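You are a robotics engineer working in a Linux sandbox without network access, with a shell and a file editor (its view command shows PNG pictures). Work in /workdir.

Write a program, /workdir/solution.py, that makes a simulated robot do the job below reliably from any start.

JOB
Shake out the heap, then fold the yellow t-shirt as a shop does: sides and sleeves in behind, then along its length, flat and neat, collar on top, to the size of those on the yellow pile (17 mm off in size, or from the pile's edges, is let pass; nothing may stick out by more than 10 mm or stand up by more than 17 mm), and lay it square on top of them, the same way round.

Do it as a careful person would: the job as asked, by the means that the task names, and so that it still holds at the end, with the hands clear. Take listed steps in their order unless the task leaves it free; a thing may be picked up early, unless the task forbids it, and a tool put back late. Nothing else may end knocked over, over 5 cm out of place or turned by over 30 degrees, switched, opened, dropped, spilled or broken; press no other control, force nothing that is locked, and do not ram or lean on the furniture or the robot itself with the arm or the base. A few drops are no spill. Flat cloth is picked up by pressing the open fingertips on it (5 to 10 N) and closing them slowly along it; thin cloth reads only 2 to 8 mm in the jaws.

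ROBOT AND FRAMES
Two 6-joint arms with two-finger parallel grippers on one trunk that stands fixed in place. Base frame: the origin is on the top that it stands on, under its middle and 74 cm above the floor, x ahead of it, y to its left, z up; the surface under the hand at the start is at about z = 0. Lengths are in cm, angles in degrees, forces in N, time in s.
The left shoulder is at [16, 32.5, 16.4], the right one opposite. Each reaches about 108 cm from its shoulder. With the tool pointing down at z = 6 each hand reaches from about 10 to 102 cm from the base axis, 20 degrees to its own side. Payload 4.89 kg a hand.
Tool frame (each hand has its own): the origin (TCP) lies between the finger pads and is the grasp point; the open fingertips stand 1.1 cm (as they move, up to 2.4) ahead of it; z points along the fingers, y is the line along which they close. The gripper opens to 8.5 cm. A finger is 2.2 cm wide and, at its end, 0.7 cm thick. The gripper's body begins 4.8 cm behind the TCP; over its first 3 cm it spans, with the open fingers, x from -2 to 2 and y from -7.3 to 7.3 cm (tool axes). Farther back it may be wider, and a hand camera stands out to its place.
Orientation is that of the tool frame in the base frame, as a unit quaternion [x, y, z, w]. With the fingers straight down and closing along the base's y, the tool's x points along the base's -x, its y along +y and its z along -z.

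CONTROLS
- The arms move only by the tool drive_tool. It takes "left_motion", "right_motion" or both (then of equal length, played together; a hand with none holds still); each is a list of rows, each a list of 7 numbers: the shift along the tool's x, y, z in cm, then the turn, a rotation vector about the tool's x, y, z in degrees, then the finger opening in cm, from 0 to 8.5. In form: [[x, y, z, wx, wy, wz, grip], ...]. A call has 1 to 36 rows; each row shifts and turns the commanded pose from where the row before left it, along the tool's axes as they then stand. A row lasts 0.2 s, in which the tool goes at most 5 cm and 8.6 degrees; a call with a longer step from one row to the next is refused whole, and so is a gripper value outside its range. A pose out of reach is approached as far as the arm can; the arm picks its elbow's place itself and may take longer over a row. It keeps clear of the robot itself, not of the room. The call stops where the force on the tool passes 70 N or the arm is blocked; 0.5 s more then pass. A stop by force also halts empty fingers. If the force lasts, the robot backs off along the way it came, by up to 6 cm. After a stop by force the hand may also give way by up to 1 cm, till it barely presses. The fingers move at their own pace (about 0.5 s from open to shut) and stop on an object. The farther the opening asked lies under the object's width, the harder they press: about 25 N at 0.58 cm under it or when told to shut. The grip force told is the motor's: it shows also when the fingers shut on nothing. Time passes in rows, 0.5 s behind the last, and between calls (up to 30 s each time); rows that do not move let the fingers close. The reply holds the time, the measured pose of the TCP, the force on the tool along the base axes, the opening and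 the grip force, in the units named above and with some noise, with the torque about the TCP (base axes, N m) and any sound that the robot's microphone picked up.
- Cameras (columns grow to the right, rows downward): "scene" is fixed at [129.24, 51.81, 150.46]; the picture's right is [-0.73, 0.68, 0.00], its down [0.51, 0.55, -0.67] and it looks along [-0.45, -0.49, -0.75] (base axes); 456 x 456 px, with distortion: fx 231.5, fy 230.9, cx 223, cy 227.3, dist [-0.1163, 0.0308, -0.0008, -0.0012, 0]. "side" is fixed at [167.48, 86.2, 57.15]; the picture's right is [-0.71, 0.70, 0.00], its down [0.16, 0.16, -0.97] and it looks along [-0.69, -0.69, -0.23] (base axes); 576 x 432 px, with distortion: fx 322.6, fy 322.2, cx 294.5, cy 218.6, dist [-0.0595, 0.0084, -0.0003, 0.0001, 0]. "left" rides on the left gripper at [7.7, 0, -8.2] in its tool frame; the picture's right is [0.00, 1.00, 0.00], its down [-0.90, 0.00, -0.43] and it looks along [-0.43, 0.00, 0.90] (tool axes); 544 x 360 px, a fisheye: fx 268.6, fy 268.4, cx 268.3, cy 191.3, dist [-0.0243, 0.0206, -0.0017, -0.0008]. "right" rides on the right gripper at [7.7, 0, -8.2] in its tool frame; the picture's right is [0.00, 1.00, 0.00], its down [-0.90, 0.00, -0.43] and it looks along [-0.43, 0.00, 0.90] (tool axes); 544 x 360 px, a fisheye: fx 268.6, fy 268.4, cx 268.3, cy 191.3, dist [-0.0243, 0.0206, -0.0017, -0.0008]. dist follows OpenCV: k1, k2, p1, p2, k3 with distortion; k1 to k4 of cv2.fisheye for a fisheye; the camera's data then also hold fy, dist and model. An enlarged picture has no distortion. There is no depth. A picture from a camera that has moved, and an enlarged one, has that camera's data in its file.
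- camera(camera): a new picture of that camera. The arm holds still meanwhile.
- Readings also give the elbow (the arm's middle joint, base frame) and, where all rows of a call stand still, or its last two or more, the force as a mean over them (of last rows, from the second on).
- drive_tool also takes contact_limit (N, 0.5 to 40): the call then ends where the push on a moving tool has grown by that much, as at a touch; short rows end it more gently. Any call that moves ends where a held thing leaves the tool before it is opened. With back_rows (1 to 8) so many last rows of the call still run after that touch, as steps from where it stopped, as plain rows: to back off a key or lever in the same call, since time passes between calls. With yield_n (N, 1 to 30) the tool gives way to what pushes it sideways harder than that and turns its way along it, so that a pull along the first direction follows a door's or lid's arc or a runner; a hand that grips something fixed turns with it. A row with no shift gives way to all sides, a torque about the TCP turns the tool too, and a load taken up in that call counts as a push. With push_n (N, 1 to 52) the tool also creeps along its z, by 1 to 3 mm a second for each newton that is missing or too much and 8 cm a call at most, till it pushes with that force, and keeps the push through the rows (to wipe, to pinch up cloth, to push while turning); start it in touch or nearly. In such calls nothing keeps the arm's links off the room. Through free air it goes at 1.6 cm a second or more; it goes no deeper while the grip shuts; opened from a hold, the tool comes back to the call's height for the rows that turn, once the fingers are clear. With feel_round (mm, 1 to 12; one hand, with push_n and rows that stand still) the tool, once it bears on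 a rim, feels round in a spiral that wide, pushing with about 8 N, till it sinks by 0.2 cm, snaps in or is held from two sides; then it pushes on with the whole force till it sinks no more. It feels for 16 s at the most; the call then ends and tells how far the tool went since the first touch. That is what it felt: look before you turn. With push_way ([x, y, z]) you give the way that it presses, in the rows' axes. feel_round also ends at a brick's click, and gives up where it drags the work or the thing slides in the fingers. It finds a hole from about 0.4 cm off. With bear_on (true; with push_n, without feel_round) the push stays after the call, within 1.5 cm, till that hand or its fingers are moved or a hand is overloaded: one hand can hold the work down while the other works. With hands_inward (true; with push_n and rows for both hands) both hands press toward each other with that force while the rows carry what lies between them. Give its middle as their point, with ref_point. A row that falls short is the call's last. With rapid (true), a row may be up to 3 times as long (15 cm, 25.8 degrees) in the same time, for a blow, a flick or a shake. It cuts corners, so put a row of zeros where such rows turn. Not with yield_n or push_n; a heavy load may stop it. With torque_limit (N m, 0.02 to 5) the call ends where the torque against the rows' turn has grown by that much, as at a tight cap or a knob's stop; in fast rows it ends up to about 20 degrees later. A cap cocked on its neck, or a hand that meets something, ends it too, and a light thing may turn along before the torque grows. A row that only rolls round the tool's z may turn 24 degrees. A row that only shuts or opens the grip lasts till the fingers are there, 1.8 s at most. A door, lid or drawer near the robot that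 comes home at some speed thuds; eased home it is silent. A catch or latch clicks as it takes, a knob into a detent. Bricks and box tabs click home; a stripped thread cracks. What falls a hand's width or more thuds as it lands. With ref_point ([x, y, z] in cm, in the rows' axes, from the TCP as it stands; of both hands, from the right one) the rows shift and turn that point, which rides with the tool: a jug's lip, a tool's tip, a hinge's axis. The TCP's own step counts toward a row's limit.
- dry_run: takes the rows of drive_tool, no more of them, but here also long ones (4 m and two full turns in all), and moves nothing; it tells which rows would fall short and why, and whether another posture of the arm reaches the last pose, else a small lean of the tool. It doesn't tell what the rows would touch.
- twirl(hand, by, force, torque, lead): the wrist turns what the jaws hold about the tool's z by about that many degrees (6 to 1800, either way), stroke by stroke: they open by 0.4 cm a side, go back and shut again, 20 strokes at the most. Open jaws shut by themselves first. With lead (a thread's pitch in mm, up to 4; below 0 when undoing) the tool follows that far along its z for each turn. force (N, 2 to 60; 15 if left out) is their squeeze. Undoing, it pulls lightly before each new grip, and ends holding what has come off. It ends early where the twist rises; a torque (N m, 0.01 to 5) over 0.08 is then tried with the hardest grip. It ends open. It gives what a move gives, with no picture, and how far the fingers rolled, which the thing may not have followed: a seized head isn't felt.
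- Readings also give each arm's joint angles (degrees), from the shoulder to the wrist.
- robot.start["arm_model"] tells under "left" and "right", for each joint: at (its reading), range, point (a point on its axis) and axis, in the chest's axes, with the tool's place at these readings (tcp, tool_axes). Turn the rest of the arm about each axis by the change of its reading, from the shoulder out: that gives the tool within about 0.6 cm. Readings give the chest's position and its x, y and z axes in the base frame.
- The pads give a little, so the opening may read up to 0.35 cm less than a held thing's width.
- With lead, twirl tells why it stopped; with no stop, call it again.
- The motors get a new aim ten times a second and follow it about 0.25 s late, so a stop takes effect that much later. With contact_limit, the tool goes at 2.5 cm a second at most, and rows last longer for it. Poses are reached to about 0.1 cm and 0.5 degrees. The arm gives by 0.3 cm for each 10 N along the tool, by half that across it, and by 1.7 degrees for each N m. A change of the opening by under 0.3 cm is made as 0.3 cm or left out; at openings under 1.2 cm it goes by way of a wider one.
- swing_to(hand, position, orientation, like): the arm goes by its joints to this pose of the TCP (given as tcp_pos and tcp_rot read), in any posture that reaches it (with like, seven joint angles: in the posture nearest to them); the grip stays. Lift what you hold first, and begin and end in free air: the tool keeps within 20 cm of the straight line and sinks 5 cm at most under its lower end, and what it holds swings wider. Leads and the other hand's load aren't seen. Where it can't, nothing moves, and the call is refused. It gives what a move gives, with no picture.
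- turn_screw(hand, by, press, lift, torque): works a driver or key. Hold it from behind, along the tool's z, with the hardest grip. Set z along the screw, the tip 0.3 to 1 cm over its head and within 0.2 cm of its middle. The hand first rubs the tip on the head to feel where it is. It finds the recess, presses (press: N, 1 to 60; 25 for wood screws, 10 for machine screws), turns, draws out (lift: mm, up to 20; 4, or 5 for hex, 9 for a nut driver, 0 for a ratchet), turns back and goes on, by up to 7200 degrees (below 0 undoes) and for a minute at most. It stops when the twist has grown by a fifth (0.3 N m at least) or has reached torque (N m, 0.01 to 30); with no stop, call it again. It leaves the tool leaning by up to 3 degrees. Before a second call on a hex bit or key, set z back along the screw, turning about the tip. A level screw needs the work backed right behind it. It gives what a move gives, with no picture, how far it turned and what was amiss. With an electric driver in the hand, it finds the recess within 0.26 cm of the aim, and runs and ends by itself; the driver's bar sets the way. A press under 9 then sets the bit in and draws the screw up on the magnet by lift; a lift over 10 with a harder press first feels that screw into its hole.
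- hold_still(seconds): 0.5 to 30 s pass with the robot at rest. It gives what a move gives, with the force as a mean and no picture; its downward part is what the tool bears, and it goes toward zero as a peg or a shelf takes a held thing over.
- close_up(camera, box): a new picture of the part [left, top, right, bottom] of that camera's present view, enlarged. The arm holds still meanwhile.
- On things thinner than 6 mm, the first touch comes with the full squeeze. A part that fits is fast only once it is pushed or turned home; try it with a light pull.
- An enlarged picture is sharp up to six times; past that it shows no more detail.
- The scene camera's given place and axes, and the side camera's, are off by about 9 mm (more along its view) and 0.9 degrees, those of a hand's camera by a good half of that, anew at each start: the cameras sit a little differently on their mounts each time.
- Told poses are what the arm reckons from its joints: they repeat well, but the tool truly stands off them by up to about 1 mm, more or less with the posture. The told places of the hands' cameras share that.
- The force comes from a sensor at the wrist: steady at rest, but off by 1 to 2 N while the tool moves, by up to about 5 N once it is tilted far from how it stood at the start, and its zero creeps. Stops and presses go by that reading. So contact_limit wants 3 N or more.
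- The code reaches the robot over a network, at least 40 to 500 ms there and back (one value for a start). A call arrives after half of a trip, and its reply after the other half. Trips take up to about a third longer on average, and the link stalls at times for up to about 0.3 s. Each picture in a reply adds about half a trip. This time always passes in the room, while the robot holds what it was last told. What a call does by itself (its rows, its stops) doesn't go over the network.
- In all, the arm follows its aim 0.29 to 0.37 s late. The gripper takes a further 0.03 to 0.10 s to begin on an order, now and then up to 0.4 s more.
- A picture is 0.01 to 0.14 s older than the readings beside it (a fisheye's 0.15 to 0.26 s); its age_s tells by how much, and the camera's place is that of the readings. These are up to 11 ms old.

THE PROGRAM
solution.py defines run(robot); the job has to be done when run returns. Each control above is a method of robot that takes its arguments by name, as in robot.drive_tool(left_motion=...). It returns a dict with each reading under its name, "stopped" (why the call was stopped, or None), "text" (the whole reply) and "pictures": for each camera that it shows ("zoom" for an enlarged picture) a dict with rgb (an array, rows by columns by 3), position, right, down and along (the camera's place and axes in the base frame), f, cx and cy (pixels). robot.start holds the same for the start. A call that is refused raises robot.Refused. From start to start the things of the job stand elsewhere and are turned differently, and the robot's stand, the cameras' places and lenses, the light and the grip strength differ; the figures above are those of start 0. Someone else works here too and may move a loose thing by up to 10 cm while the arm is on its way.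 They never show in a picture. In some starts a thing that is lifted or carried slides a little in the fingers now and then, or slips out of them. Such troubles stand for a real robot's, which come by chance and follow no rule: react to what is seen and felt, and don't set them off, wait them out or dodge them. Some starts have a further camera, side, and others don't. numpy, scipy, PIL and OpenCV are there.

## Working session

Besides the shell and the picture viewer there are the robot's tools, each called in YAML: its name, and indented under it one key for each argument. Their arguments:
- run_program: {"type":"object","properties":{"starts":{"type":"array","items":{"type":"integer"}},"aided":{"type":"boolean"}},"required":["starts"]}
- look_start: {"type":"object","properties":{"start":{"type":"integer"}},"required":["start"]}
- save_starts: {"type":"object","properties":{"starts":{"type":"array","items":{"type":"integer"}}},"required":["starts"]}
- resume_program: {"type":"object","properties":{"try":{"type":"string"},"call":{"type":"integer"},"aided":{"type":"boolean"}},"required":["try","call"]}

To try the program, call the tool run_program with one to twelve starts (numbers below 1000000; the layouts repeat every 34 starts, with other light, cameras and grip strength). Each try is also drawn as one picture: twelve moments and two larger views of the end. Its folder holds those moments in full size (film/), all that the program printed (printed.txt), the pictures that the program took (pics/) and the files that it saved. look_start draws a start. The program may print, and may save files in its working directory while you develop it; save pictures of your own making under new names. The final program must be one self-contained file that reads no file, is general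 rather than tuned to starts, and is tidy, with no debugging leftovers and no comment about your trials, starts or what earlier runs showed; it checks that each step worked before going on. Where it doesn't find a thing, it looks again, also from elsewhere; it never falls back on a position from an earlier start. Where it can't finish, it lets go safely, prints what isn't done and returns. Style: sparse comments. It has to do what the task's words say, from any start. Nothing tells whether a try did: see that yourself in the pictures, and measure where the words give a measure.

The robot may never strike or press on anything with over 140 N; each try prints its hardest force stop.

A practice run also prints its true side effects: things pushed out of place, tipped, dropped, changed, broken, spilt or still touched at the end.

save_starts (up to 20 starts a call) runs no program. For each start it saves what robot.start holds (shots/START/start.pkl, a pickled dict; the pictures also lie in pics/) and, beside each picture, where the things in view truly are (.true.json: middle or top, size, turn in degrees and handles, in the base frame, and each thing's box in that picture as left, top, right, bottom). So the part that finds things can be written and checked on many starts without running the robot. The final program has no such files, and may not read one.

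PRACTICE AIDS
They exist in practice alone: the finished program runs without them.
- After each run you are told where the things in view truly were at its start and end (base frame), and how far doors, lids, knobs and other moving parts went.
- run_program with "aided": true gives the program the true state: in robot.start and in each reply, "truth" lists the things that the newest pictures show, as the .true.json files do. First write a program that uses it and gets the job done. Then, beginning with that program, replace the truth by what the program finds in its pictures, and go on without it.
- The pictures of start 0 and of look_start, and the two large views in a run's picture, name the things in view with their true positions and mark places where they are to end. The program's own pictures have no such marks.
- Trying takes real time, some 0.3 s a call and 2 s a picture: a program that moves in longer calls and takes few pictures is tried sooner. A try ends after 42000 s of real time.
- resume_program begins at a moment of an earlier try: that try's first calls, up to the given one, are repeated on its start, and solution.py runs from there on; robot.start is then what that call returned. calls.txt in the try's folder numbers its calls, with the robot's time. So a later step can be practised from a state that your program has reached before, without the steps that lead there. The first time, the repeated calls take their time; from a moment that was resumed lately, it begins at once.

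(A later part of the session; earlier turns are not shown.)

```bash
cd /workdir; cat src/a_head.py src/b_kin.py src/c_rig.py src/e_hands.py
```

```text
"""Shakes out a heaped t-shirt, folds it as a shop does and lays it on the pile. Lengths are in cm."""
import itertools
import math

import cv2
import numpy as np
from scipy import ndimage
from scipy.optimize import least_squares
from scipy.spatial import cKDTree
from scipy.spatial.transform import Rotation

HANDS = ("left", "right")
OTHER = {"left": "right", "right": "left"}
UP = np.array([0.0, 0.0, 1.0])


def unit(v):
    v = np.asarray(v, float)
    return v / np.maximum(np.linalg.norm(v, axis=-1, keepdims=True), 1e-9)


def dist(a, b):
    return float(np.linalg.norm(np.asarray(a, float) - b))


def heading(deg):
    return np.array([math.cos(math.radians(deg)), math.sin(math.radians(deg))])


def bearing(v):
    return math.degrees(math.atan2(v[1], v[0]))


def wrap(deg):
    return (deg + 180.0) % 360.0 - 180.0


def perp(v):
    return np.array([-v[1], v[0]])


def at(xy, z):
    return np.array([xy[0], xy[1], z], float)


def tool(yaw, lean=(0.0, 0.0)):
    """Fingers down, the camera looking along yaw; lean (degrees along x, y) tips the wrist that way."""
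    upright = Rotation.from_euler("z", yaw, degrees=True).as_matrix() @ np.diag([-1.0, 1.0, -1.0])
    return Rotation.from_rotvec([-lean[1], lean[0], 0.0], degrees=True).as_matrix() @ upright


# ---------------------------------------------------------------- arm geometry

UPPER, FORE, OFFSET, WRIST, FLANGE = 42.5, 39.2, 13.4, 10.0, 24.2
MAST = np.array([[[0, 0, 0], [0, 0, 6]], [[-7, 0, 10], [4, 0, 10]], [[0, 0, 8], [-15, 0, 78]],
                 [[-13, 0, 78], [-13, 0, 90]]], float)
MAST_RADII = np.array([5.5, 4.5, 2.5, 6.0])
MAST_SLACK = np.array([0.5, 0.5, 1.0, 1.5, 2.0, 2.5, 2.5, 2.5, 2.5])
LINK_RADII = np.array([7.5, 7.5, 5.5, 6.0, 4.5, 4.2, 4.2, 4.2, 2.2, 2.5, 1.5])


def segment_gaps(a, b):
    """Distances between the segments a (..., m, 2, dim) and b (..., n, 2, dim), as (..., m, n)."""
    a, b = (np.moveaxis(x, (-2, -1), (0, 1)).astype(np.float32, order="C") for x in (a[..., :, None, :, :], b[..., None, :, :, :]))
    u, v, w = a[1] - a[0], b[1] - b[0], [p - q for p, q in zip(a[0], b[0])]
    uu, vv, uv, uw, vw = (sum(p * q for p, q in zip(x, y)) for x, y in ((u, u), (v, v), (u, v), (u, w), (v, w)))
    s = np.clip((uv * vw - vv * uw) / np.maximum(uu * vv - uv * uv, 1e-3), 0, 1)
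    t = np.clip((uv * s + vw) / (vv + 1e-6), 0, 1)
    s = np.clip((uv * t - uw) / (uu + 1e-6), 0, 1)
    return np.sqrt(sum((z + s * x - t * y) ** 2 for x, y, z in zip(u, v, w)))


class Arm:
    """Closed-form posture (elbow up) of one arm, with its links as capsules."""

    def __init__(self, start, hand):
        model = start["arm_model"][hand]
        self.base = np.array(model["point"][0]) + start["chest position"]
        self.side = model["axis"][0][2]
        self.limits = np.delete(np.array(model["range"]), 2, axis=0)

    def solve(self, pos, rot):
        """For arrays of poses: the joint angles, the links, and the room (cm) left by the arm's own limits."""
        x, y, z = rot[..., 0], rot[..., 1], rot[..., 2]
        wrist = pos - FLANGE * z
        d = wrist - self.base
        radius = np.hypot(d[..., 0], d[..., 1])
        az = np.arctan2(d[..., 1], d[..., 0]) - self.side * np.arcsin(np.minimum(OFFSET / (radius + 1e-9), 1))
        out = np.stack([np.cos(az), np.sin(az), 0 * az], -1)
        across = self.side * np.cross(UP, out)
        axis5 = self.side * unit(np.cross(z, across))
        elbow_end = d - WRIST * axis5
        r, h = (elbow_end * out).sum(-1), elbow_end[..., 2]
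        span = np.hypot(r, h)
        bend = np.arccos(np.clip((span ** 2 - UPPER ** 2 - FORE ** 2) / (2 * UPPER * FORE), -1, 1))
        lift = np.arctan2(r, h) - np.arctan2(FORE * np.sin(bend), UPPER + FORE * np.cos(bend))
        joints = np.degrees(np.stack([
            self.side * ((az + np.pi) % (2 * np.pi) - np.pi), lift, bend,
            lift + bend + np.arctan2(axis5[..., 2], (axis5 * out).sum(-1)),
            np.arccos(np.clip((z * across).sum(-1), -1, 1)),
            self.side * np.arctan2((axis5 * y).sum(-1), -(axis5 * x).sum(-1))], -1))
        base = self.base + 0 * pos
        elbow = base + UPPER * (np.sin(lift)[..., None] * out + np.cos(lift)[..., None] * UP)
        knuckle = wrist - WRIST * axis5
        lens = pos + 7.7 * x - 9.0 * z
        links = np.stack([np.stack(ends, -2) for ends in (
            (base - 16 * UP, base + UP), (base, base + 15 * across), (base + 13.8 * across, elbow + 13.8 * across),
            (elbow + 15 * across, elbow + across), (elbow + 0.7 * across, knuckle - 12.7 * across),
            (knuckle - 14 * across, knuckle), (knuckle - 1.5 * axis5, wrist), (wrist - 1.5 * z, pos - 10 * z),
            (lens - 2 * y, lens + 2 * y), (pos - 6 * z - 4.5 * y, pos - 6 * z + 4.5 * y), (pos - 4 * z, pos + z))], -3)
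        joint_room = np.minimum(joints - self.limits[:, 0], self.limits[:, 1] - joints)
        joint_room[..., 4] = np.minimum(joints[..., 4], 180 - joints[..., 4]) - 15
        own = segment_gaps(links[..., :3, :, :], links[..., 5:, :, :]) - LINK_RADII[:3, None] - LINK_RADII[5:]
        hand = segment_gaps(links[..., 4:5, :, :], links[..., 8:, :, :]) - LINK_RADII[4] - LINK_RADII[8:]
        mast = segment_gaps(MAST, links[..., 2:, :, :]) - MAST_RADII[:, None] - LINK_RADII[2:] + MAST_SLACK
        room = np.minimum.reduce([joint_room.min(-1) / 2, UPPER + FORE - span, radius - OFFSET - 3,
                                  own.min((-1, -2)), hand.min((-1, -2)), mast.min((-1, -2))])
        return joints, links, room


def arms_gap(links_a, links_b):
    return (segment_gaps(links_a, links_b) - LINK_RADII[:, None] - LINK_RADII).min((-1, -2))


def arms_gaps(links_a, links_b, far=6.5):
    """The gap for each of one arm's postures with each of the other's; wide gaps are not worked out."""
    means = [links.mean(0) for links in (links_a, links_b)]
    spread = [np.linalg.norm(links - mean, axis=-1).max((0, 2)) + LINK_RADII for links, mean in zip((links_a, links_b), means)]
    m, n = np.nonzero(segment_gaps(*means) - spread[0][:, None] - spread[1] < far)
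    gaps = segment_gaps(links_a.swapaxes(0, 1)[m], links_b.swapaxes(0, 1)[n])
    return (gaps - (LINK_RADII[m] + LINK_RADII[n])[:, None, None]).min(0, initial=far)


# ---------------------------------------------------------------- motion

FLOOR = 17.0
SCALES = np.array([1, 1, 1, 0.2, 0.4, 0.4, 0])


class Trouble(Exception):
    """A step did not work."""


def pose(xy, z, yaw, grip, lean=(0.0, 0.0)):
    """A hand's state: place, yaw, lean along x and y, finger opening."""
    return np.array([xy[0], xy[1], z, yaw, lean[0], lean[1], grip], float)


def changed(state, shift=(0.0, 0.0), z=None, grip=None):
    state = state.copy()
    state[:len(shift)] += shift
    if z is not None:
        state[2] = z
    if grip is not None:
        state[6] = grip
    return state


def rotations(states):
    flat = states.reshape(-1, 7)
    lean = Rotation.from_rotvec(np.stack([-flat[:, 5], flat[:, 4], 0 * flat[:, 0]], -1), degrees=True)
    turn = Rotation.from_euler("z", flat[:, 3], degrees=True)
    return ((lean * turn).as_matrix() * [-1.0, 1.0, -1.0]).reshape(states.shape[:-1] + (3, 3))


def densify(keys, step=4.6, turn=8.0):
    """Key states (n, 2, 7) of both hands, the first where they stand, to one state a row."""
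    steps = np.broadcast_to(step, len(keys) - 1)
    rows = []
    for a, b, length in zip(keys, keys[1:], steps):
        d = b - a
        spin, tilt = np.abs(d[:, 3]), np.hypot(d[:, 4], d[:, 5])
        lean = np.radians(np.maximum(np.hypot(a[:, 4], a[:, 5]), np.hypot(b[:, 4], b[:, 5])))
        count = max(np.linalg.norm(d[:, :3], axis=1).max() / length, np.sqrt(spin ** 2 + tilt ** 2 + spin * tilt * lean).max() / turn, 1)
        count = math.ceil(count - 1e-6)
        rows += [a + d * (k + 1) / count for k in range(count)]
    return np.array(rows)


def shortened(keys, free):
    """The keys after the first, without those that can be skipped."""
    way, k = [], 0
    while k < len(keys) - 1:
        k = next(n for n in range(len(keys) - 1, k, -1) if n == k + 1 or free(keys[k], keys[n]))
        way.append(keys[k])
    return np.array(way)


class Rig:
    """Both arms, driven by states in the base frame."""

    def __init__(self, robot):
        self.robot = robot
        self.arms = [Arm(robot.start, hand) for hand in HANDS]
        self.random = np.random.default_rng(0)
        self.state = np.zeros((2, 7))
        self.state[:, 6] = [8.5 if robot.start[hand + "_width"] > 1.5 else 0.0 for hand in HANDS]
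        self.read(robot.start)

    def read(self, reply):
        self.reply = reply
        for i, hand in enumerate(HANDS):
            rot = Rotation.from_quat(reply[hand + "_tcp_rot"]).as_matrix()
            lean = unit(-rot[:2, 2]) * math.degrees(math.acos(min(1.0, -rot[2, 2])))
            yaw = bearing(-(tool(0, lean) @ tool(0).T).T[:2] @ rot[:, 0])
            joints = reply[hand + "_joint angles"]
            near = self.arms[i].side * (joints[0] - joints[6])
            give = 0.03 * max(0.0, reply[hand + "_wrist_force"][2] - 2.0)
            place = np.array(reply[hand + "_tcp_pos"]) - give * UP
            self.state[i, :6] = [*place, near + wrap(yaw - near), *lean]
        return reply

    def width(self, i):
        return self.reply[HANDS[i] + "_width"]

    def force(self, i):
        return np.array(self.reply[HANDS[i] + "_wrist_force"])

    def unwound(self, i, state):
        """The same state, with the yaw that lies within the wrist's range."""
        joints = self.arms[i].solve(state[:3], rotations(state))[0]
        near = self.arms[i].side * (joints[0] - joints[5])
        return np.array([*state[:3], near + wrap(state[3] - near), *state[4:]])

    def rooms(self, states):
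        """For pairs of states (..., 2, 7): the clearance of the left arm, of the right arm, and between the two."""
        solved = [arm.solve(states[..., i, :3], rotations(states[..., i, :])) for i, arm in enumerate(self.arms)]
        return np.stack([solved[0][2], solved[1][2], arms_gap(solved[0][1], solved[1][1])], -1)

    def room(self, states):
        return self.rooms(states).min(-1)

    def play(self, rows, **options):
        """Sends the states (n, 2, 7) as rows; returns why the robot stopped, or None."""
        states = np.concatenate([self.state[None], rows])
        rots = rotations(states)
        motion = {}
        for i, hand in enumerate(HANDS):
            if np.ptp(states[:, i], axis=0).max() > 1e-6:
                before = rots[:-1, i].transpose(0, 2, 1)
                shifts = np.einsum("nij,nj->ni", before, np.diff(states[:, i, :3], axis=0))
                turns = Rotation.from_matrix(before @ rots[1:, i]).as_rotvec(degrees=True)
                motion[hand + "_motion"] = np.hstack([shifts, turns, np.clip(states[1:, i, 6:], 0, 8.5)])
        for first in range(0, len(rows) if motion else 0, 36):
            self.read(self.robot.drive_tool(**{k: m[first:first + 36].tolist() for k, m in motion.items()}, **options))
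            self.state[:, 6] = rows[first:first + 36][-1, :, 6]
            if self.reply["stopped"]:
                return self.reply["stopped"]
        return None

    def follow(self, keys, step=4.6, turn=8.0, **options):
        return self.play(densify(np.concatenate([self.state[None], keys]), step, turn), **options)

    def settle(self):
        self.read(self.robot.hold_still(seconds=0.5))

    def route(self, goal, margin):
        """Key states that take the hands to the goal, clear of the robot and above what lies on the table."""
        ends = np.array([self.state, goal])
        spare = self.rooms(ends) - 0.25

        def free(*keys):
            rows = densify(np.array(keys), 3.0, 6.0)
            away = rows[:, None] - ends
            lowest = np.minimum(FLOOR, (ends[..., 2] + 2 * np.linalg.norm(away[..., :2], axis=-1)).min(1))
            far = np.linalg.norm(away * SCALES, axis=-1)
            need = np.minimum(margin, (spare + 0.04 * np.concatenate([far, far.max(-1, keepdims=True)], -1)).min(1))
            return (rows[..., 2] > lowest - 0.1).all() and (self.rooms(rows) >= need).all()

        def joined(a, b):
            ways = ([a, b], [a, np.array([b[0], a[1]]), b], [a, np.array([a[0], b[1]]), b])
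            return next((way for way in ways if free(*way)), None)

        raised, moving = ends.copy(), np.linalg.norm((goal - self.state) * SCALES, axis=-1) > 0.5
        raised[:, moving, 2] = np.maximum(raised[:, moving, 2], FLOOR)
        trees = [[[end, top] if free(end, top) else [end]] for end, top in zip(ends, raised)]
        side, branch = 0, trees[0][0]
        for attempt in range(1500):
            if branch:
                other = min(trees[1 - side], key=lambda way: np.linalg.norm((way[-1] - branch[-1]) * SCALES) * self.random.uniform(1, 2))
                middle = joined(branch[-1], other[-1])
                if middle:
                    return shortened((branch + middle + other[::-1])[::1 - 2 * side], free)
            side = attempt % 2
            branch = trees[side][self.random.integers(len(trees[side]))]
            branch = branch + [self.wander(branch[-1])]
            branch = branch if free(*branch[-2:]) else None
            trees[side] += [branch] if branch else []
        raise Trouble("no free way for the arms")

    def wander(self, states):
        """The states with one hand moved at random, mostly up and toward upright."""
        states, i, size = states.copy(), self.random.integers(2), self.random.choice([4, 10, 20])
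        states[i, :6] += size * self.random.normal([0, 0, 0.4, 0, 0, 0], [1, 1, 0.6, 2, 1, 1])
        states[i, 2] = min(states[i, 2], 55)
        states[i, 4:6] *= 1 - size / 25
        states[i] = self.unwound(i, states[i])
        return states

    def travel(self, left=None, right=None):
        goal = np.array([self.state[i] if s is None else self.unwound(i, s) for i, s in enumerate((left, right))])
        for margin in (3.8, 5.0, 6.0):
            keys = self.route(goal, margin)
            keys[:, :, 6] = goal[:, 6]
            if not self.follow(keys) and np.abs(self.state - goal)[:, :3].max() < 2.0:
                return
            log("SHORT", margin, keys.round(1).tolist(), self.state.round(1).tolist(), self.reply["text"])  # dev
        raise Trouble("an arm did not get through")


# ---------------------------------------------------------------- planning for two hands that hold cloth

REACH = 2.4
LEANS = np.array([(a, b) for a in range(-75, 76, 15) for b in range(-75, 76, 15) if math.hypot(a, b) < 80], float)
NUDGES = np.array(list(itertools.product((-10, -5, 0, 5, 10), repeat=2)), float)
FLIPS = list(itertools.product((0, 180), repeat=2))
TWISTS = list(itertools.product(range(0, 360, 30), repeat=2))


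def finger_reach(opening):
    return math.sqrt(32.66 - (opening / 2 - 0.6) ** 2) - 3.3


def fingertips(states):
    return states[..., :3] + REACH * rotations(states)[..., 2]


def touching_corner(states):
    """Where a leaning fingertip meets the table, from its middle, in the tool's axes."""
    return -0.7 * np.tanh(4 * rotations(states)[..., 2, :1]) * [1, 0, 0]


def strain(room):
    return 0.15 * np.maximum(0, 6.5 - room) ** 2 + 40 * np.maximum(0, 3.3 - room)


class Path:
    """Marks for both hands: states whose places are the fingertips' and whose leans are only wished for."""

    def __init__(self, tilt=(0.0, 0.0)):
        self.marks, self.stages, self.weights, self.tilt = [], [], [], tilt

    def add(self, stage, tips, angle, grip=0.0, roll=(0.0, 0.0), weight=0.25):
        """The hands face each other along the angle, which points from the right one to the left."""
        splay = 12 * heading(angle)
        mark = np.array([[*tips[0], angle - 180, *(roll + splay), grip], [*tips[1], angle, *(roll - splay), grip]])
        last = self.marks[-1] if self.marks else mark
        count = math.ceil(max(np.linalg.norm(mark[:, :3] - last[:, :3], axis=1).max() / 11, 1))
        self.marks += [last + (mark - last) * (k + 1) / count for k in range(count)]
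        self.stages += [stage] * count
        self.weights += [0.25] * (count - 1) + [weight]

    def hold(self, stage, centre, z, angle, gap, **options):
        reach = gap / 2 * heading(angle)
        self.add(stage, [at(centre + reach, z), at(centre - reach, z)], angle, **options)

    def carry(self, stage, centre, z, angle, gap):
        """Goes to that hold, turning the line between the hands on the way."""
        left, right = self.marks[-1][:, :3]
        begun = self.marks[-1][1, 3]
        begin = np.array([*(left + right) / 2, begun + wrap(bearing(left - right) - begun), dist(left, right)])
        change = np.array([*centre, z, angle, gap]) - begin
        count = math.ceil(max(np.linalg.norm(change[:3]) + abs(change[3]) * gap / 115, abs(change[3]) / 2, 1) / 11)
        for share in np.arange(1, count + 1) / count:
            x, y, height, turn, apart = begin + change * [share, share, math.sqrt(share), share, share]
            self.hold(stage, np.array([x, y]), height, turn, apart)


class Plan:
    def __init__(self, cost, states=None, stages=(), twists=None):
        self.cost, self.states, self.stages, self.twists = cost, states, np.array(stages), twists

    def __getitem__(self, stage):
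        return self.states[self.stages == stage].copy()


NO_PLAN = Plan(np.inf)


def cheapest_way(own, moves, pairs):
    """One choice a mark for each hand, at the least sum of their own, moving and shared costs."""
    if not pairs:
        return [np.array(x) for x in zip(*(cheapest_chain(own[i], moves[i]) for i in (0, 1)))]
    total, steps = own[0][0][:, None] + own[1][0] + pairs.get(0, 0), []
    for k in range(1, len(own[0])):
        first = total[:, None, :] + moves[0][k - 1][:, :, None]
        second = first.min(0)[:, :, None] + moves[1][k - 1][None]
        steps.append((first.argmin(0), second.argmin(1)))
        total = second.min(1) + own[0][k][:, None] + own[1][k] + pairs.get(k, 0)
    chain = [np.unravel_index(total.argmin(), total.shape)]
    for first, second in steps[::-1]:
        right = second[chain[-1]]
        chain.append((first[chain[-1][0], right], right))
    return np.array([total.min()]), np.array(chain[::-1]).T


def cheapest_chain(own, moves):
    total, steps = own[0], []
    for cost, move in zip(own[1:], moves):
        steps.append((total[:, None] + move).argmin(0))
        total = (total[:, None] + move).min(0) + cost
    chain = [total.argmin()]
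    for step in steps[::-1]:
        chain.append(step[chain[-1]])
    return total.min(), chain[::-1]


class Planner:
    """Leans and turns the hands along a path so that the arms keep clear of the robot and of the scene."""

    def __init__(self, rig, scene):
        self.rig, self.scene = rig, scene

    def options(self, i, path, twist, leans, caution=0.0):
        """States, links, costs and costs of moving on, for leans (marks, n, 2) along and across the hand's yaw."""
        marks = np.array(path.marks)
        states = np.repeat(marks[:, i, None], leans.shape[1], axis=1)
        odd = wrap(2 * twist) / 2
        pinching = np.isin(path.stages, ("above", "pinch"))
        lifted = np.cumsum(~pinching) / (path.stages.count("lift") + 1e-9)
        states[..., 3] += (twist - odd * np.minimum(lifted, 1))[:, None]
        yaw = np.radians(states[..., 3:4])
        states[..., 4:6] = leans * np.cos(yaw) + leans[..., ::-1] * [-1, 1] * np.sin(yaw)
        states[pinching, :, 4:6] += path.tilt
        rots = rotations(states)
        states[..., :3] -= REACH * rots[..., 2]
        _, links, room = self.rig.arms[i].solve(states[..., :3], rots)
        cost = strain(np.minimum(room - caution, self.scene.headroom(links) + 2.5))
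        cost += np.array(path.weights)[:, None] * ((states[..., 4:6] - marks[:, i, None, 4:6]) ** 2).sum(-1) / 900
        cost += 1e3 * (pinching[:, None] & (leans[..., 1] != 0))
        tops = np.stack([marks[:, 0, :3], marks[:, :, :3].mean(1), marks[:, 1, :3]], 1)
        curtain = segment_gaps(links[:, :, :4], np.stack([tops, tops * [1, 1, 0]], 2)[:, None]) - LINK_RADII[:4, None]
        cost += 0.1 * np.maximum(0, 3 - curtain.min((-1, -2))) ** 2
        jumps = np.linalg.norm(leans[:-1, :, None] - leans[1:, None], axis=-1)
        moves = (jumps / 40) ** 2 + 1e3 * (jumps > 22)
        return states, links, cost, moves

    def together(self, sides, bound):
        pairs = {}
        while True:
            costs, chain = cheapest_way([side[2] for side in sides], [side[3] for side in sides], pairs)
            if costs.sum() >= bound:
                return np.inf, chain
            links = [side[1][np.arange(len(picks)), picks] for side, picks in zip(sides, chain)]
            tight = [k for k in np.flatnonzero(arms_gap(*links) < 6) if k not in pairs]
            if not tight:
                return costs.sum(), chain
            pairs.update({k: strain(arms_gaps(sides[0][1][k], sides[1][1][k])) for k in tight})

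    def refined(self, path, twists, leans, bound):
        """The cost and the states for the best leans near these that are clear between the marks too."""
        for caution in (0.0, 0.5, 1.0):
            fine = [self.options(i, path, twists[i], leans[i][:, None] + NUDGES, caution) for i in (0, 1)]
            cost, chain = self.together(fine, bound)
            if cost >= bound:
                break
            states = np.stack([side[0][np.arange(len(picks)), picks] for side, picks in zip(fine, chain)], 1)
            if "pinch" in path.stages:
                states[..., :3] -= np.einsum("khij,hj->khi", rotations(states), touching_corner(states[1]))
            if self.rig.room(densify(states)).min() > 2.8:
                return cost, states
            leans = [leans[i] + NUDGES[chain[i]] for i in (0, 1)]
        return np.inf, None

    def plans(self, path, twists, bound):
        """Plans for these turns of the two hands about their own axes, the cheapest first."""
        coarse = np.broadcast_to(LEANS, (len(path.marks), *LEANS.shape))
        sides = [{twist: self.options(i, path, twist, coarse) for twist in {pair[i] for pair in twists}} for i in (0, 1)]
        alone = [{twist: cheapest_chain(*side[2:])[0] for twist, side in choices.items()} for choices in sides]
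        extra = {pair: sum(0.5 * abs(heading(t)[1]) + 0.3 * (abs(wrap(t)) > 90) for t in pair) for pair in twists}
        found = []
        for least, pair in sorted((alone[0][pair[0]] + alone[1][pair[1]] + extra[pair], pair) for pair in twists):
            cost, chain = self.together([sides[i][pair[i]] for i in (0, 1)], 2 * bound + 5) if least < 2 * bound else (np.inf, None)
            if cost < np.inf:
                cost, states = self.refined(path, pair, LEANS[chain], bound)
                if cost < bound:
                    found.append(Plan(cost + extra[pair], states, path.stages, pair))
                    bound = min(bound, cost + 2.0 * (len(twists) > 4))
        return sorted(found, key=lambda plan: plan.cost)

    def fit(self, path, twists=FLIPS, bound=150.0):
        return (self.plans(path, twists, bound) + [NO_PLAN])[0]
```

```bash
cd /workdir; cat src/d_view.py src/f_scene.py
```

```text
# ---------------------------------------------------------------- pictures

class View:
    """A picture with its camera's place and lens."""

    def __init__(self, picture, hand=None):
        self.rgb = np.ascontiguousarray(picture["rgb"])
        self.hand = hand
        self.told_place = np.array(picture["position"], float)
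        self.told_axes = np.array([picture[k] for k in ("right", "down", "along")], float)
        self.place, self.axes = self.told_place, self.told_axes
        self.focal = np.array([picture["f"], picture.get("fy", picture["f"])])
        self.centre = np.array([picture["cx"], picture["cy"]])
        self.fisheye = picture["dist"] if picture.get("model") == "fisheye" else None
        self.clear = np.ones(self.rgb.shape[:2], np.uint8)

    def remount(self, error):
        """Corrects the told pose by the mount's shift (cm) and turn (degrees), in the camera's axes."""
        self.place = self.told_place + error[:3] @ self.told_axes
        self.axes = Rotation.from_rotvec(error[3:], degrees=True).as_matrix() @ self.told_axes

    def hide(self, links, radii):
        """Marks the pixels that these capsules cover."""
        height, width = self.clear.shape
        rays = self.rays(np.stack(np.meshgrid(np.arange(2, width, 5), np.arange(2, height, 5)), -1))
        length = np.minimum(self.place[2] / np.maximum(-rays[..., 2:], 1e-3), 200)
        sight = np.stack([self.place + rays, self.place + rays * length], -2)
        free = ((segment_gaps(sight, links) > radii).all(-1) & (rays @ self.axes[2] > 0.5)).astype(np.uint8)
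        self.clear = cv2.resize(cv2.erode(free, np.ones((3, 3))), (width, height), interpolation=cv2.INTER_NEAREST)

    def cover(self, corners):
        """Marks the pixels that a box with these corners covers."""
        local = (corners - self.place) @ self.axes.T
        if (local[:, 2] > 5).all():
            cv2.fillConvexPoly(self.clear, hull(self.project(local)).round().astype(np.int32), 0)

    def _bend(self, angle):
        return angle * (1 + sum(k * angle ** (2 * n + 2) for n, k in enumerate(self.fisheye)))

    def pixels(self, points):
        return self.project((np.asarray(points, float) - self.place) @ self.axes.T)

    def project(self, local):
        off = np.maximum(np.hypot(local[..., 0], local[..., 1]), 1e-9)
        angle = np.minimum(np.arctan2(off, local[..., 2]), 1.45)
        scale = (np.tan(angle) if self.fisheye is None else self._bend(angle)) / off
        return self.centre + self.focal * local[..., :2] * scale[..., None]

    def rays(self, pixels):
        flat = (np.asarray(pixels, float) - self.centre) / self.focal
        off = np.maximum(np.linalg.norm(flat, axis=-1), 1e-9)
        if self.fisheye is None:
            angle = np.arctan(off)
        else:
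            angles = np.linspace(0, 1.45, 300)
            angle = np.interp(off, self._bend(angles), angles)
        return np.concatenate([flat * (np.sin(angle) / off)[..., None], np.cos(angle)[..., None]], -1) @ self.axes

    def flat(self, grid, z=0.0):
        """The picture laid on a level plane, and where on it the camera saw anything."""
        uv = self.pixels(grid.points(z)).astype(np.float32)
        return (cv2.remap(self.rgb, uv, None, cv2.INTER_LINEAR, borderMode=cv2.BORDER_REPLICATE),
                cv2.remap(self.clear, uv, None, cv2.INTER_NEAREST) > 0)


class Grid:
    """A square map of the table; its columns run along x and its rows along y."""

    def __init__(self, centre, half, cell):
        self.origin, self.cell, self.size = np.asarray(centre, float)[:2] - half, cell, int(round(2 * half / cell))

    def points(self, z=0.0):
        ticks = np.arange(self.size) * self.cell
        x, y = np.meshgrid(self.origin[0] + ticks, self.origin[1] + ticks)
        return np.stack([x, y, z + 0 * x], -1)

    def xy(self, cells):
        return self.origin + np.asarray(cells, float) * self.cell

    def cells(self, xy):
        return (np.asarray(xy, float)[..., :2] - self.origin) / self.cell

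    def sample(self, image, xy):
        cells = self.cells(xy).reshape(-1, 2)
        values = ndimage.map_coordinates(np.asarray(image, np.float32), cells.T[::-1], order=1, mode="nearest")
        return values.reshape(np.shape(xy)[:-1])

    def fill(self, polygon):
        mask = np.zeros((self.size, self.size), np.uint8)
        return cv2.fillPoly(mask, [np.round(self.cells(polygon) * 16).astype(np.int32)], 1, shift=4) > 0

    def blur(self, image, sigma):
        return cv2.GaussianBlur(np.asarray(image, np.float32), (0, 0), sigma / self.cell)

    def depth(self, mask):
        """The distance to the mask's edge, positive inside."""
        inside, outside = (cv2.distanceTransform(m.astype(np.uint8), cv2.DIST_L2, 5) for m in (mask, ~mask))
        return np.clip(inside - outside - np.where(mask, 0.5, -0.5), -1e3, 1e3) * self.cell

    def grow(self, mask, by):
        return self.depth(mask) > -by

    def close(self, mask, by):
        """Fills gaps up to twice that wide or, below zero, removes parts that thin."""
        return self.grow(self.grow(mask, by), -by)

    def pieces(self, mask, least):
        """The mask's connected parts of at least that area, the largest first."""
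        labels, count = ndimage.label(mask)
        areas = np.bincount(labels.ravel(), minlength=count + 1)[1:] * self.cell ** 2
        return [labels == k + 1 for k in np.argsort(-areas) if areas[k] >= least]

    def outline(self, mask):
        contours = cv2.findContours(mask.astype(np.uint8), cv2.RETR_EXTERNAL, cv2.CHAIN_APPROX_NONE)[0]
        return self.xy(max(contours, key=cv2.contourArea)[:, 0])


def blockers(arms, states, hand):
    """The robot's capsules that can stand in the way of that hand's camera, for states (..., 2, 7)."""
    links, radii = [np.broadcast_to(MAST, states.shape[:-2] + MAST.shape)], [MAST_RADII + 0.5]
    for i, arm in enumerate(arms):
        place, rot = states[..., i, :3], rotations(states[..., i, :])
        count = 7 if i == hand else 9
        links.append(arm.solve(place, rot)[1][..., :count, :, :])
        radii.append(LINK_RADII[:count] + 0.7)
        for side in (1, -1):
            joints = place[..., None, :] + np.array([[0, 4.8, 1.2], [0, 5.6, -3], [0, 4.5, -7.5]]) * [1, side, 1] @ rot.swapaxes(-1, -2)
            links.append(np.stack([joints[..., :2, :], joints[..., 1:, :]], -3))
            radii.append([1.5, 2.3])
    return np.concatenate(links, -3), np.concatenate(radii)


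def grey(rgb):
    return np.log(rgb.astype(np.float32).mean(-1) + 12)


def calibrate(views):
    """The mount errors of both hand cameras, from spots that several views share."""
    grid, sift, found = Grid((20, 0), 95, 0.25), cv2.SIFT_create(1500, contrastThreshold=0.012), []
    for view in views:
        rgb, seen = view.flat(grid)
        keys = sift.detect(cv2.cvtColor(rgb, cv2.COLOR_RGB2GRAY), grid.grow(seen, -2).astype(np.uint8))
        upright = [cv2.KeyPoint(*place, size, 0) for place, size in sorted({(k.pt, k.size) for k in keys if k.size < 14})]
        keys, marks = sift.compute(cv2.cvtColor(rgb, cv2.COLOR_RGB2GRAY), upright)
        spots = grid.xy([k.pt for k in keys] or np.zeros((0, 2))) - 0.25 * grid.cell
        found.append((unit(np.c_[spots, np.zeros(len(spots))] - view.place) @ view.axes.T, marks))
    pairs = []
    for a, b in itertools.combinations(range(len(views)), 2):
        if min(len(found[a][0]), len(found[b][0])) > 2:
            pairs += [(a, b, found[a][0][m.queryIdx], found[b][0][m.trainIdx])
                      for m, n in cv2.BFMatcher().knnMatch(found[a][1], found[b][1], 2) if m.distance < 0.75 * n.distance]
    if len(pairs) < 30:
        raise Trouble("the pictures share too few spots")
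    first, second, ray_a, ray_b = (np.array(column) for column in zip(*pairs))

    def meet(errors):
        for view in views:
            view.remount(errors.reshape(2, 6)[view.hand])
        places, axes = np.array([v.place for v in views]), np.array([v.axes for v in views])
        u, v = np.einsum("ni,nij->nj", ray_a, axes[first]), np.einsum("ni,nij->nj", ray_b, axes[second])
        base, normal = places[second] - places[first], np.cross(u, v)
        reach = (np.cross(base, v) * normal).sum(-1) / ((normal ** 2).sum(-1) + 1e-9)
        return (base * unit(normal)).sum(-1) / np.maximum(reach, 20), places[first, 2] + reach * u[:, 2], reach

    errors = np.zeros(12)
    for gate, level in ((0.035, 0.0), (0.012, 1.2), (0.006, 0.5)):
        miss, height, reach = meet(errors)
        good = (np.abs(miss) < gate) & (reach > 25) & (height > -90)
        on_table = good & (np.abs(height) < level)

        def residuals(errors):
            miss, height, _ = meet(errors)
            return np.r_[miss[good] / 0.002, height[on_table] / 0.3, errors / 0.6]
        errors = least_squares(residuals, errors, loss="soft_l1").x
    meet(errors)
    log("calibration", len(pairs), good.sum(), on_table.sum(), np.median(np.abs(miss[good])).round(4), errors.round(2))  # dev
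    return errors.reshape(2, 6)


# ---------------------------------------------------------------- the table and what lies on it

MAP = Grid((15, 0), 100, 0.5)


def find_table(views):
    """The corners of the rectangle whose edges all views agree on."""
    total, count = np.zeros((2, MAP.size, MAP.size), np.float32), np.zeros((MAP.size, MAP.size), np.float32)
    for view in views:
        rgb, seen = view.flat(MAP)
        slopes = np.array(np.gradient(MAP.blur(grey(rgb), 0.5))[::-1])
        total += seen * slopes / (np.hypot(*slopes) + 0.015)
        count += seen
    edge, known = total / np.maximum(count, 2), count > 0
    ticks, best = np.arange(-120, 120, 0.5), (-np.inf, None)

    def evidence(angle):
        axes = np.array([heading(angle), heading(angle + 90)])
        turned = np.stack(np.meshgrid(ticks, ticks, indexing="ij"), -1) @ axes
        cells = MAP.cells(turned).astype(np.float32)
        x, y, seen = (cv2.remap(layer, cells, None, cv2.INTER_LINEAR) for layer in (*edge, known.astype(np.float32)))
        return axes, [np.abs(x * axes[0, 0] + y * axes[0, 1]), np.abs(x * axes[1, 0] + y * axes[1, 1]).T], [seen, seen.T]

    angles = np.arange(0, 90, 0.5)
    sharpness = [sum(np.sort((layer ** 2).sum(1))[-6:].sum() for layer in evidence(a)[1]) for a in angles]
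    axes, layers, seen = evidence(angles[np.argmax(sharpness)])
    lines = []
    for layer in layers:
        profile = (layer ** 2).sum(1)
        peaks = np.flatnonzero(profile == ndimage.maximum_filter1d(profile, 7))
        peaks = peaks[np.argsort(-profile[peaks])]
        lines += [peaks[ticks[peaks] < -2][:6], peaks[ticks[peaks] > 2][:6]]
    sums = [np.cumsum(ndimage.maximum_filter1d(layer, 3, axis=0) - 0.3 * s, axis=1) for layer, s in zip(layers, seen)]
    for a, b, c, d in itertools.product(*lines):
        score = (sums[0][[a, b], d] - sums[0][[a, b], c]).sum() + (sums[1][[c, d], b] - sums[1][[c, d], a]).sum()
        score -= 0.3 * (b - a + d - c)
        if score > best[0] and min(b - a, d - c) > 100:
            best = (score, ticks[[[a, c], [b, c], [b, d], [a, d]]] @ axes)
    log("table", best[0], best[1].round().tolist())  # dev
    if best[0] < 0:
        raise Trouble("the table's edges were not found")
    return best[1]


def colours(rgb, table):
    """What is yellow and what is red in a picture, told against the bare table in that picture."""
    if table.sum() < 100:
        return np.zeros((2, *table.shape), bool)
    red, green, blue = np.moveaxis(np.log(cv2.GaussianBlur(rgb, (0, 0), 0.8).astype(np.float32) + 8), -1, 0)
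    yellow, red = green - blue - 0.8 * (red - green), red - green - 0.3 * (green - blue)
    bare = table & (yellow < np.percentile(yellow[table], 15) + 0.12)
    yellow, red = yellow - np.median(yellow[bare]), red - np.median(red[bare])
    strong = yellow[table & (yellow > 0.16)]
    return yellow > max(0.12, 0.45 * np.median(strong) if len(strong) > 100 else 0.16), red > 0.11


def votes(masks, seen):
    """For each cell, the share of the views seeing it that put it in the mask."""
    return np.sum(np.array(masks) & seen, axis=0) / np.maximum(np.sum(seen, axis=0), 1)


def hull(points):
    return cv2.convexHull(np.asarray(points, np.float32))[:, 0].astype(float)


def find_things(views, table):
    """The footprints of the yellow things and of all others."""
    yellow, busy, seen = [], [], []
    for view in views:
        rgb, clear = view.flat(MAP, 2.0)
        clear &= MAP.grow(table, -2)
        yellow.append(ndimage.binary_fill_holes(MAP.close(colours(rgb, clear)[0], 1.5)))
        sharp = np.hypot(*np.gradient(grey(rgb))) > 0.06
        busy.append(MAP.blur(sharp & clear, 2.0) > 0.12 * MAP.blur(clear, 2.0))
        seen.append(clear)
    yellow = [MAP.fill(hull(MAP.outline(piece))) for piece in MAP.pieces(MAP.close(votes(yellow, seen) > 0.6, -1), 60)]
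    busy = votes(busy, seen) > 0.8
    for piece in yellow:
        busy &= ~MAP.grow(piece, 6)
    others = MAP.pieces(MAP.close(MAP.close(busy, 2), -3), 50)
    return yellow, [MAP.fill(hull(MAP.outline(piece))) for piece in others]


class Frame:
    """Shirt coordinates laid on the table: u runs from the collar to the hem, v across."""

    def __init__(self, origin, angle):
        self.origin, self.angle = np.asarray(origin, float), angle
        self.axes = np.array([heading(angle), heading(angle + 90)])

    def xy(self, uv):
        return self.origin + np.asarray(uv, float) @ self.axes

    def uv(self, xy):
        return (np.asarray(xy, float) - self.origin) @ self.axes.T


class Box(Frame):
    """A folded shirt's rectangle, with the origin in the middle of its collar end."""

    def __init__(self, centre, angle, length, width, top=0.0):
        super().__init__(centre - length / 2 * heading(angle), angle)
        self.centre, self.length, self.width, self.top = centre, length, width, top

    def corners(self, margin=0.0):
        signs = np.array([(1, 1), (-1, 1), (-1, -1), (1, -1)])
        return self.centre + signs * [self.length / 2 + margin, self.width / 2 + margin] @ self.axes


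class Scene:
    """The table and what has to be left alone on it."""

    def __init__(self, rig, table, others):
        self.table, self.others = table, others
        self.feet = [(arm.base[:2], 8.5) for arm in rig.arms] + [(np.zeros(2), 6.0)]
        self.set_pile(None)

    def set_pile(self, pile):
        self.pile = pile
        things = [(mask, 10.0) for mask in self.others]
        if pile:
            things.append((MAP.fill(pile.corners(1.5)), pile.top))
        free = self.table.copy()
        self.height = np.zeros(free.shape, np.float32)
        for mask, top in things:
            free &= ~mask
            self.height = np.maximum(self.height, np.clip(top + 1.5 * (MAP.depth(mask) + 1.5), 0, top))
        for centre, radius in self.feet:
            free &= np.linalg.norm(MAP.points()[..., :2] - centre, axis=-1) > radius
        self.free = MAP.depth(free)

    def headroom(self, links):
        ends = links[..., 4:10, :, :]
        return (ends[..., 2] - LINK_RADII[4:10, None] - MAP.sample(self.height, ends[..., :2])).min((-1, -2))
```

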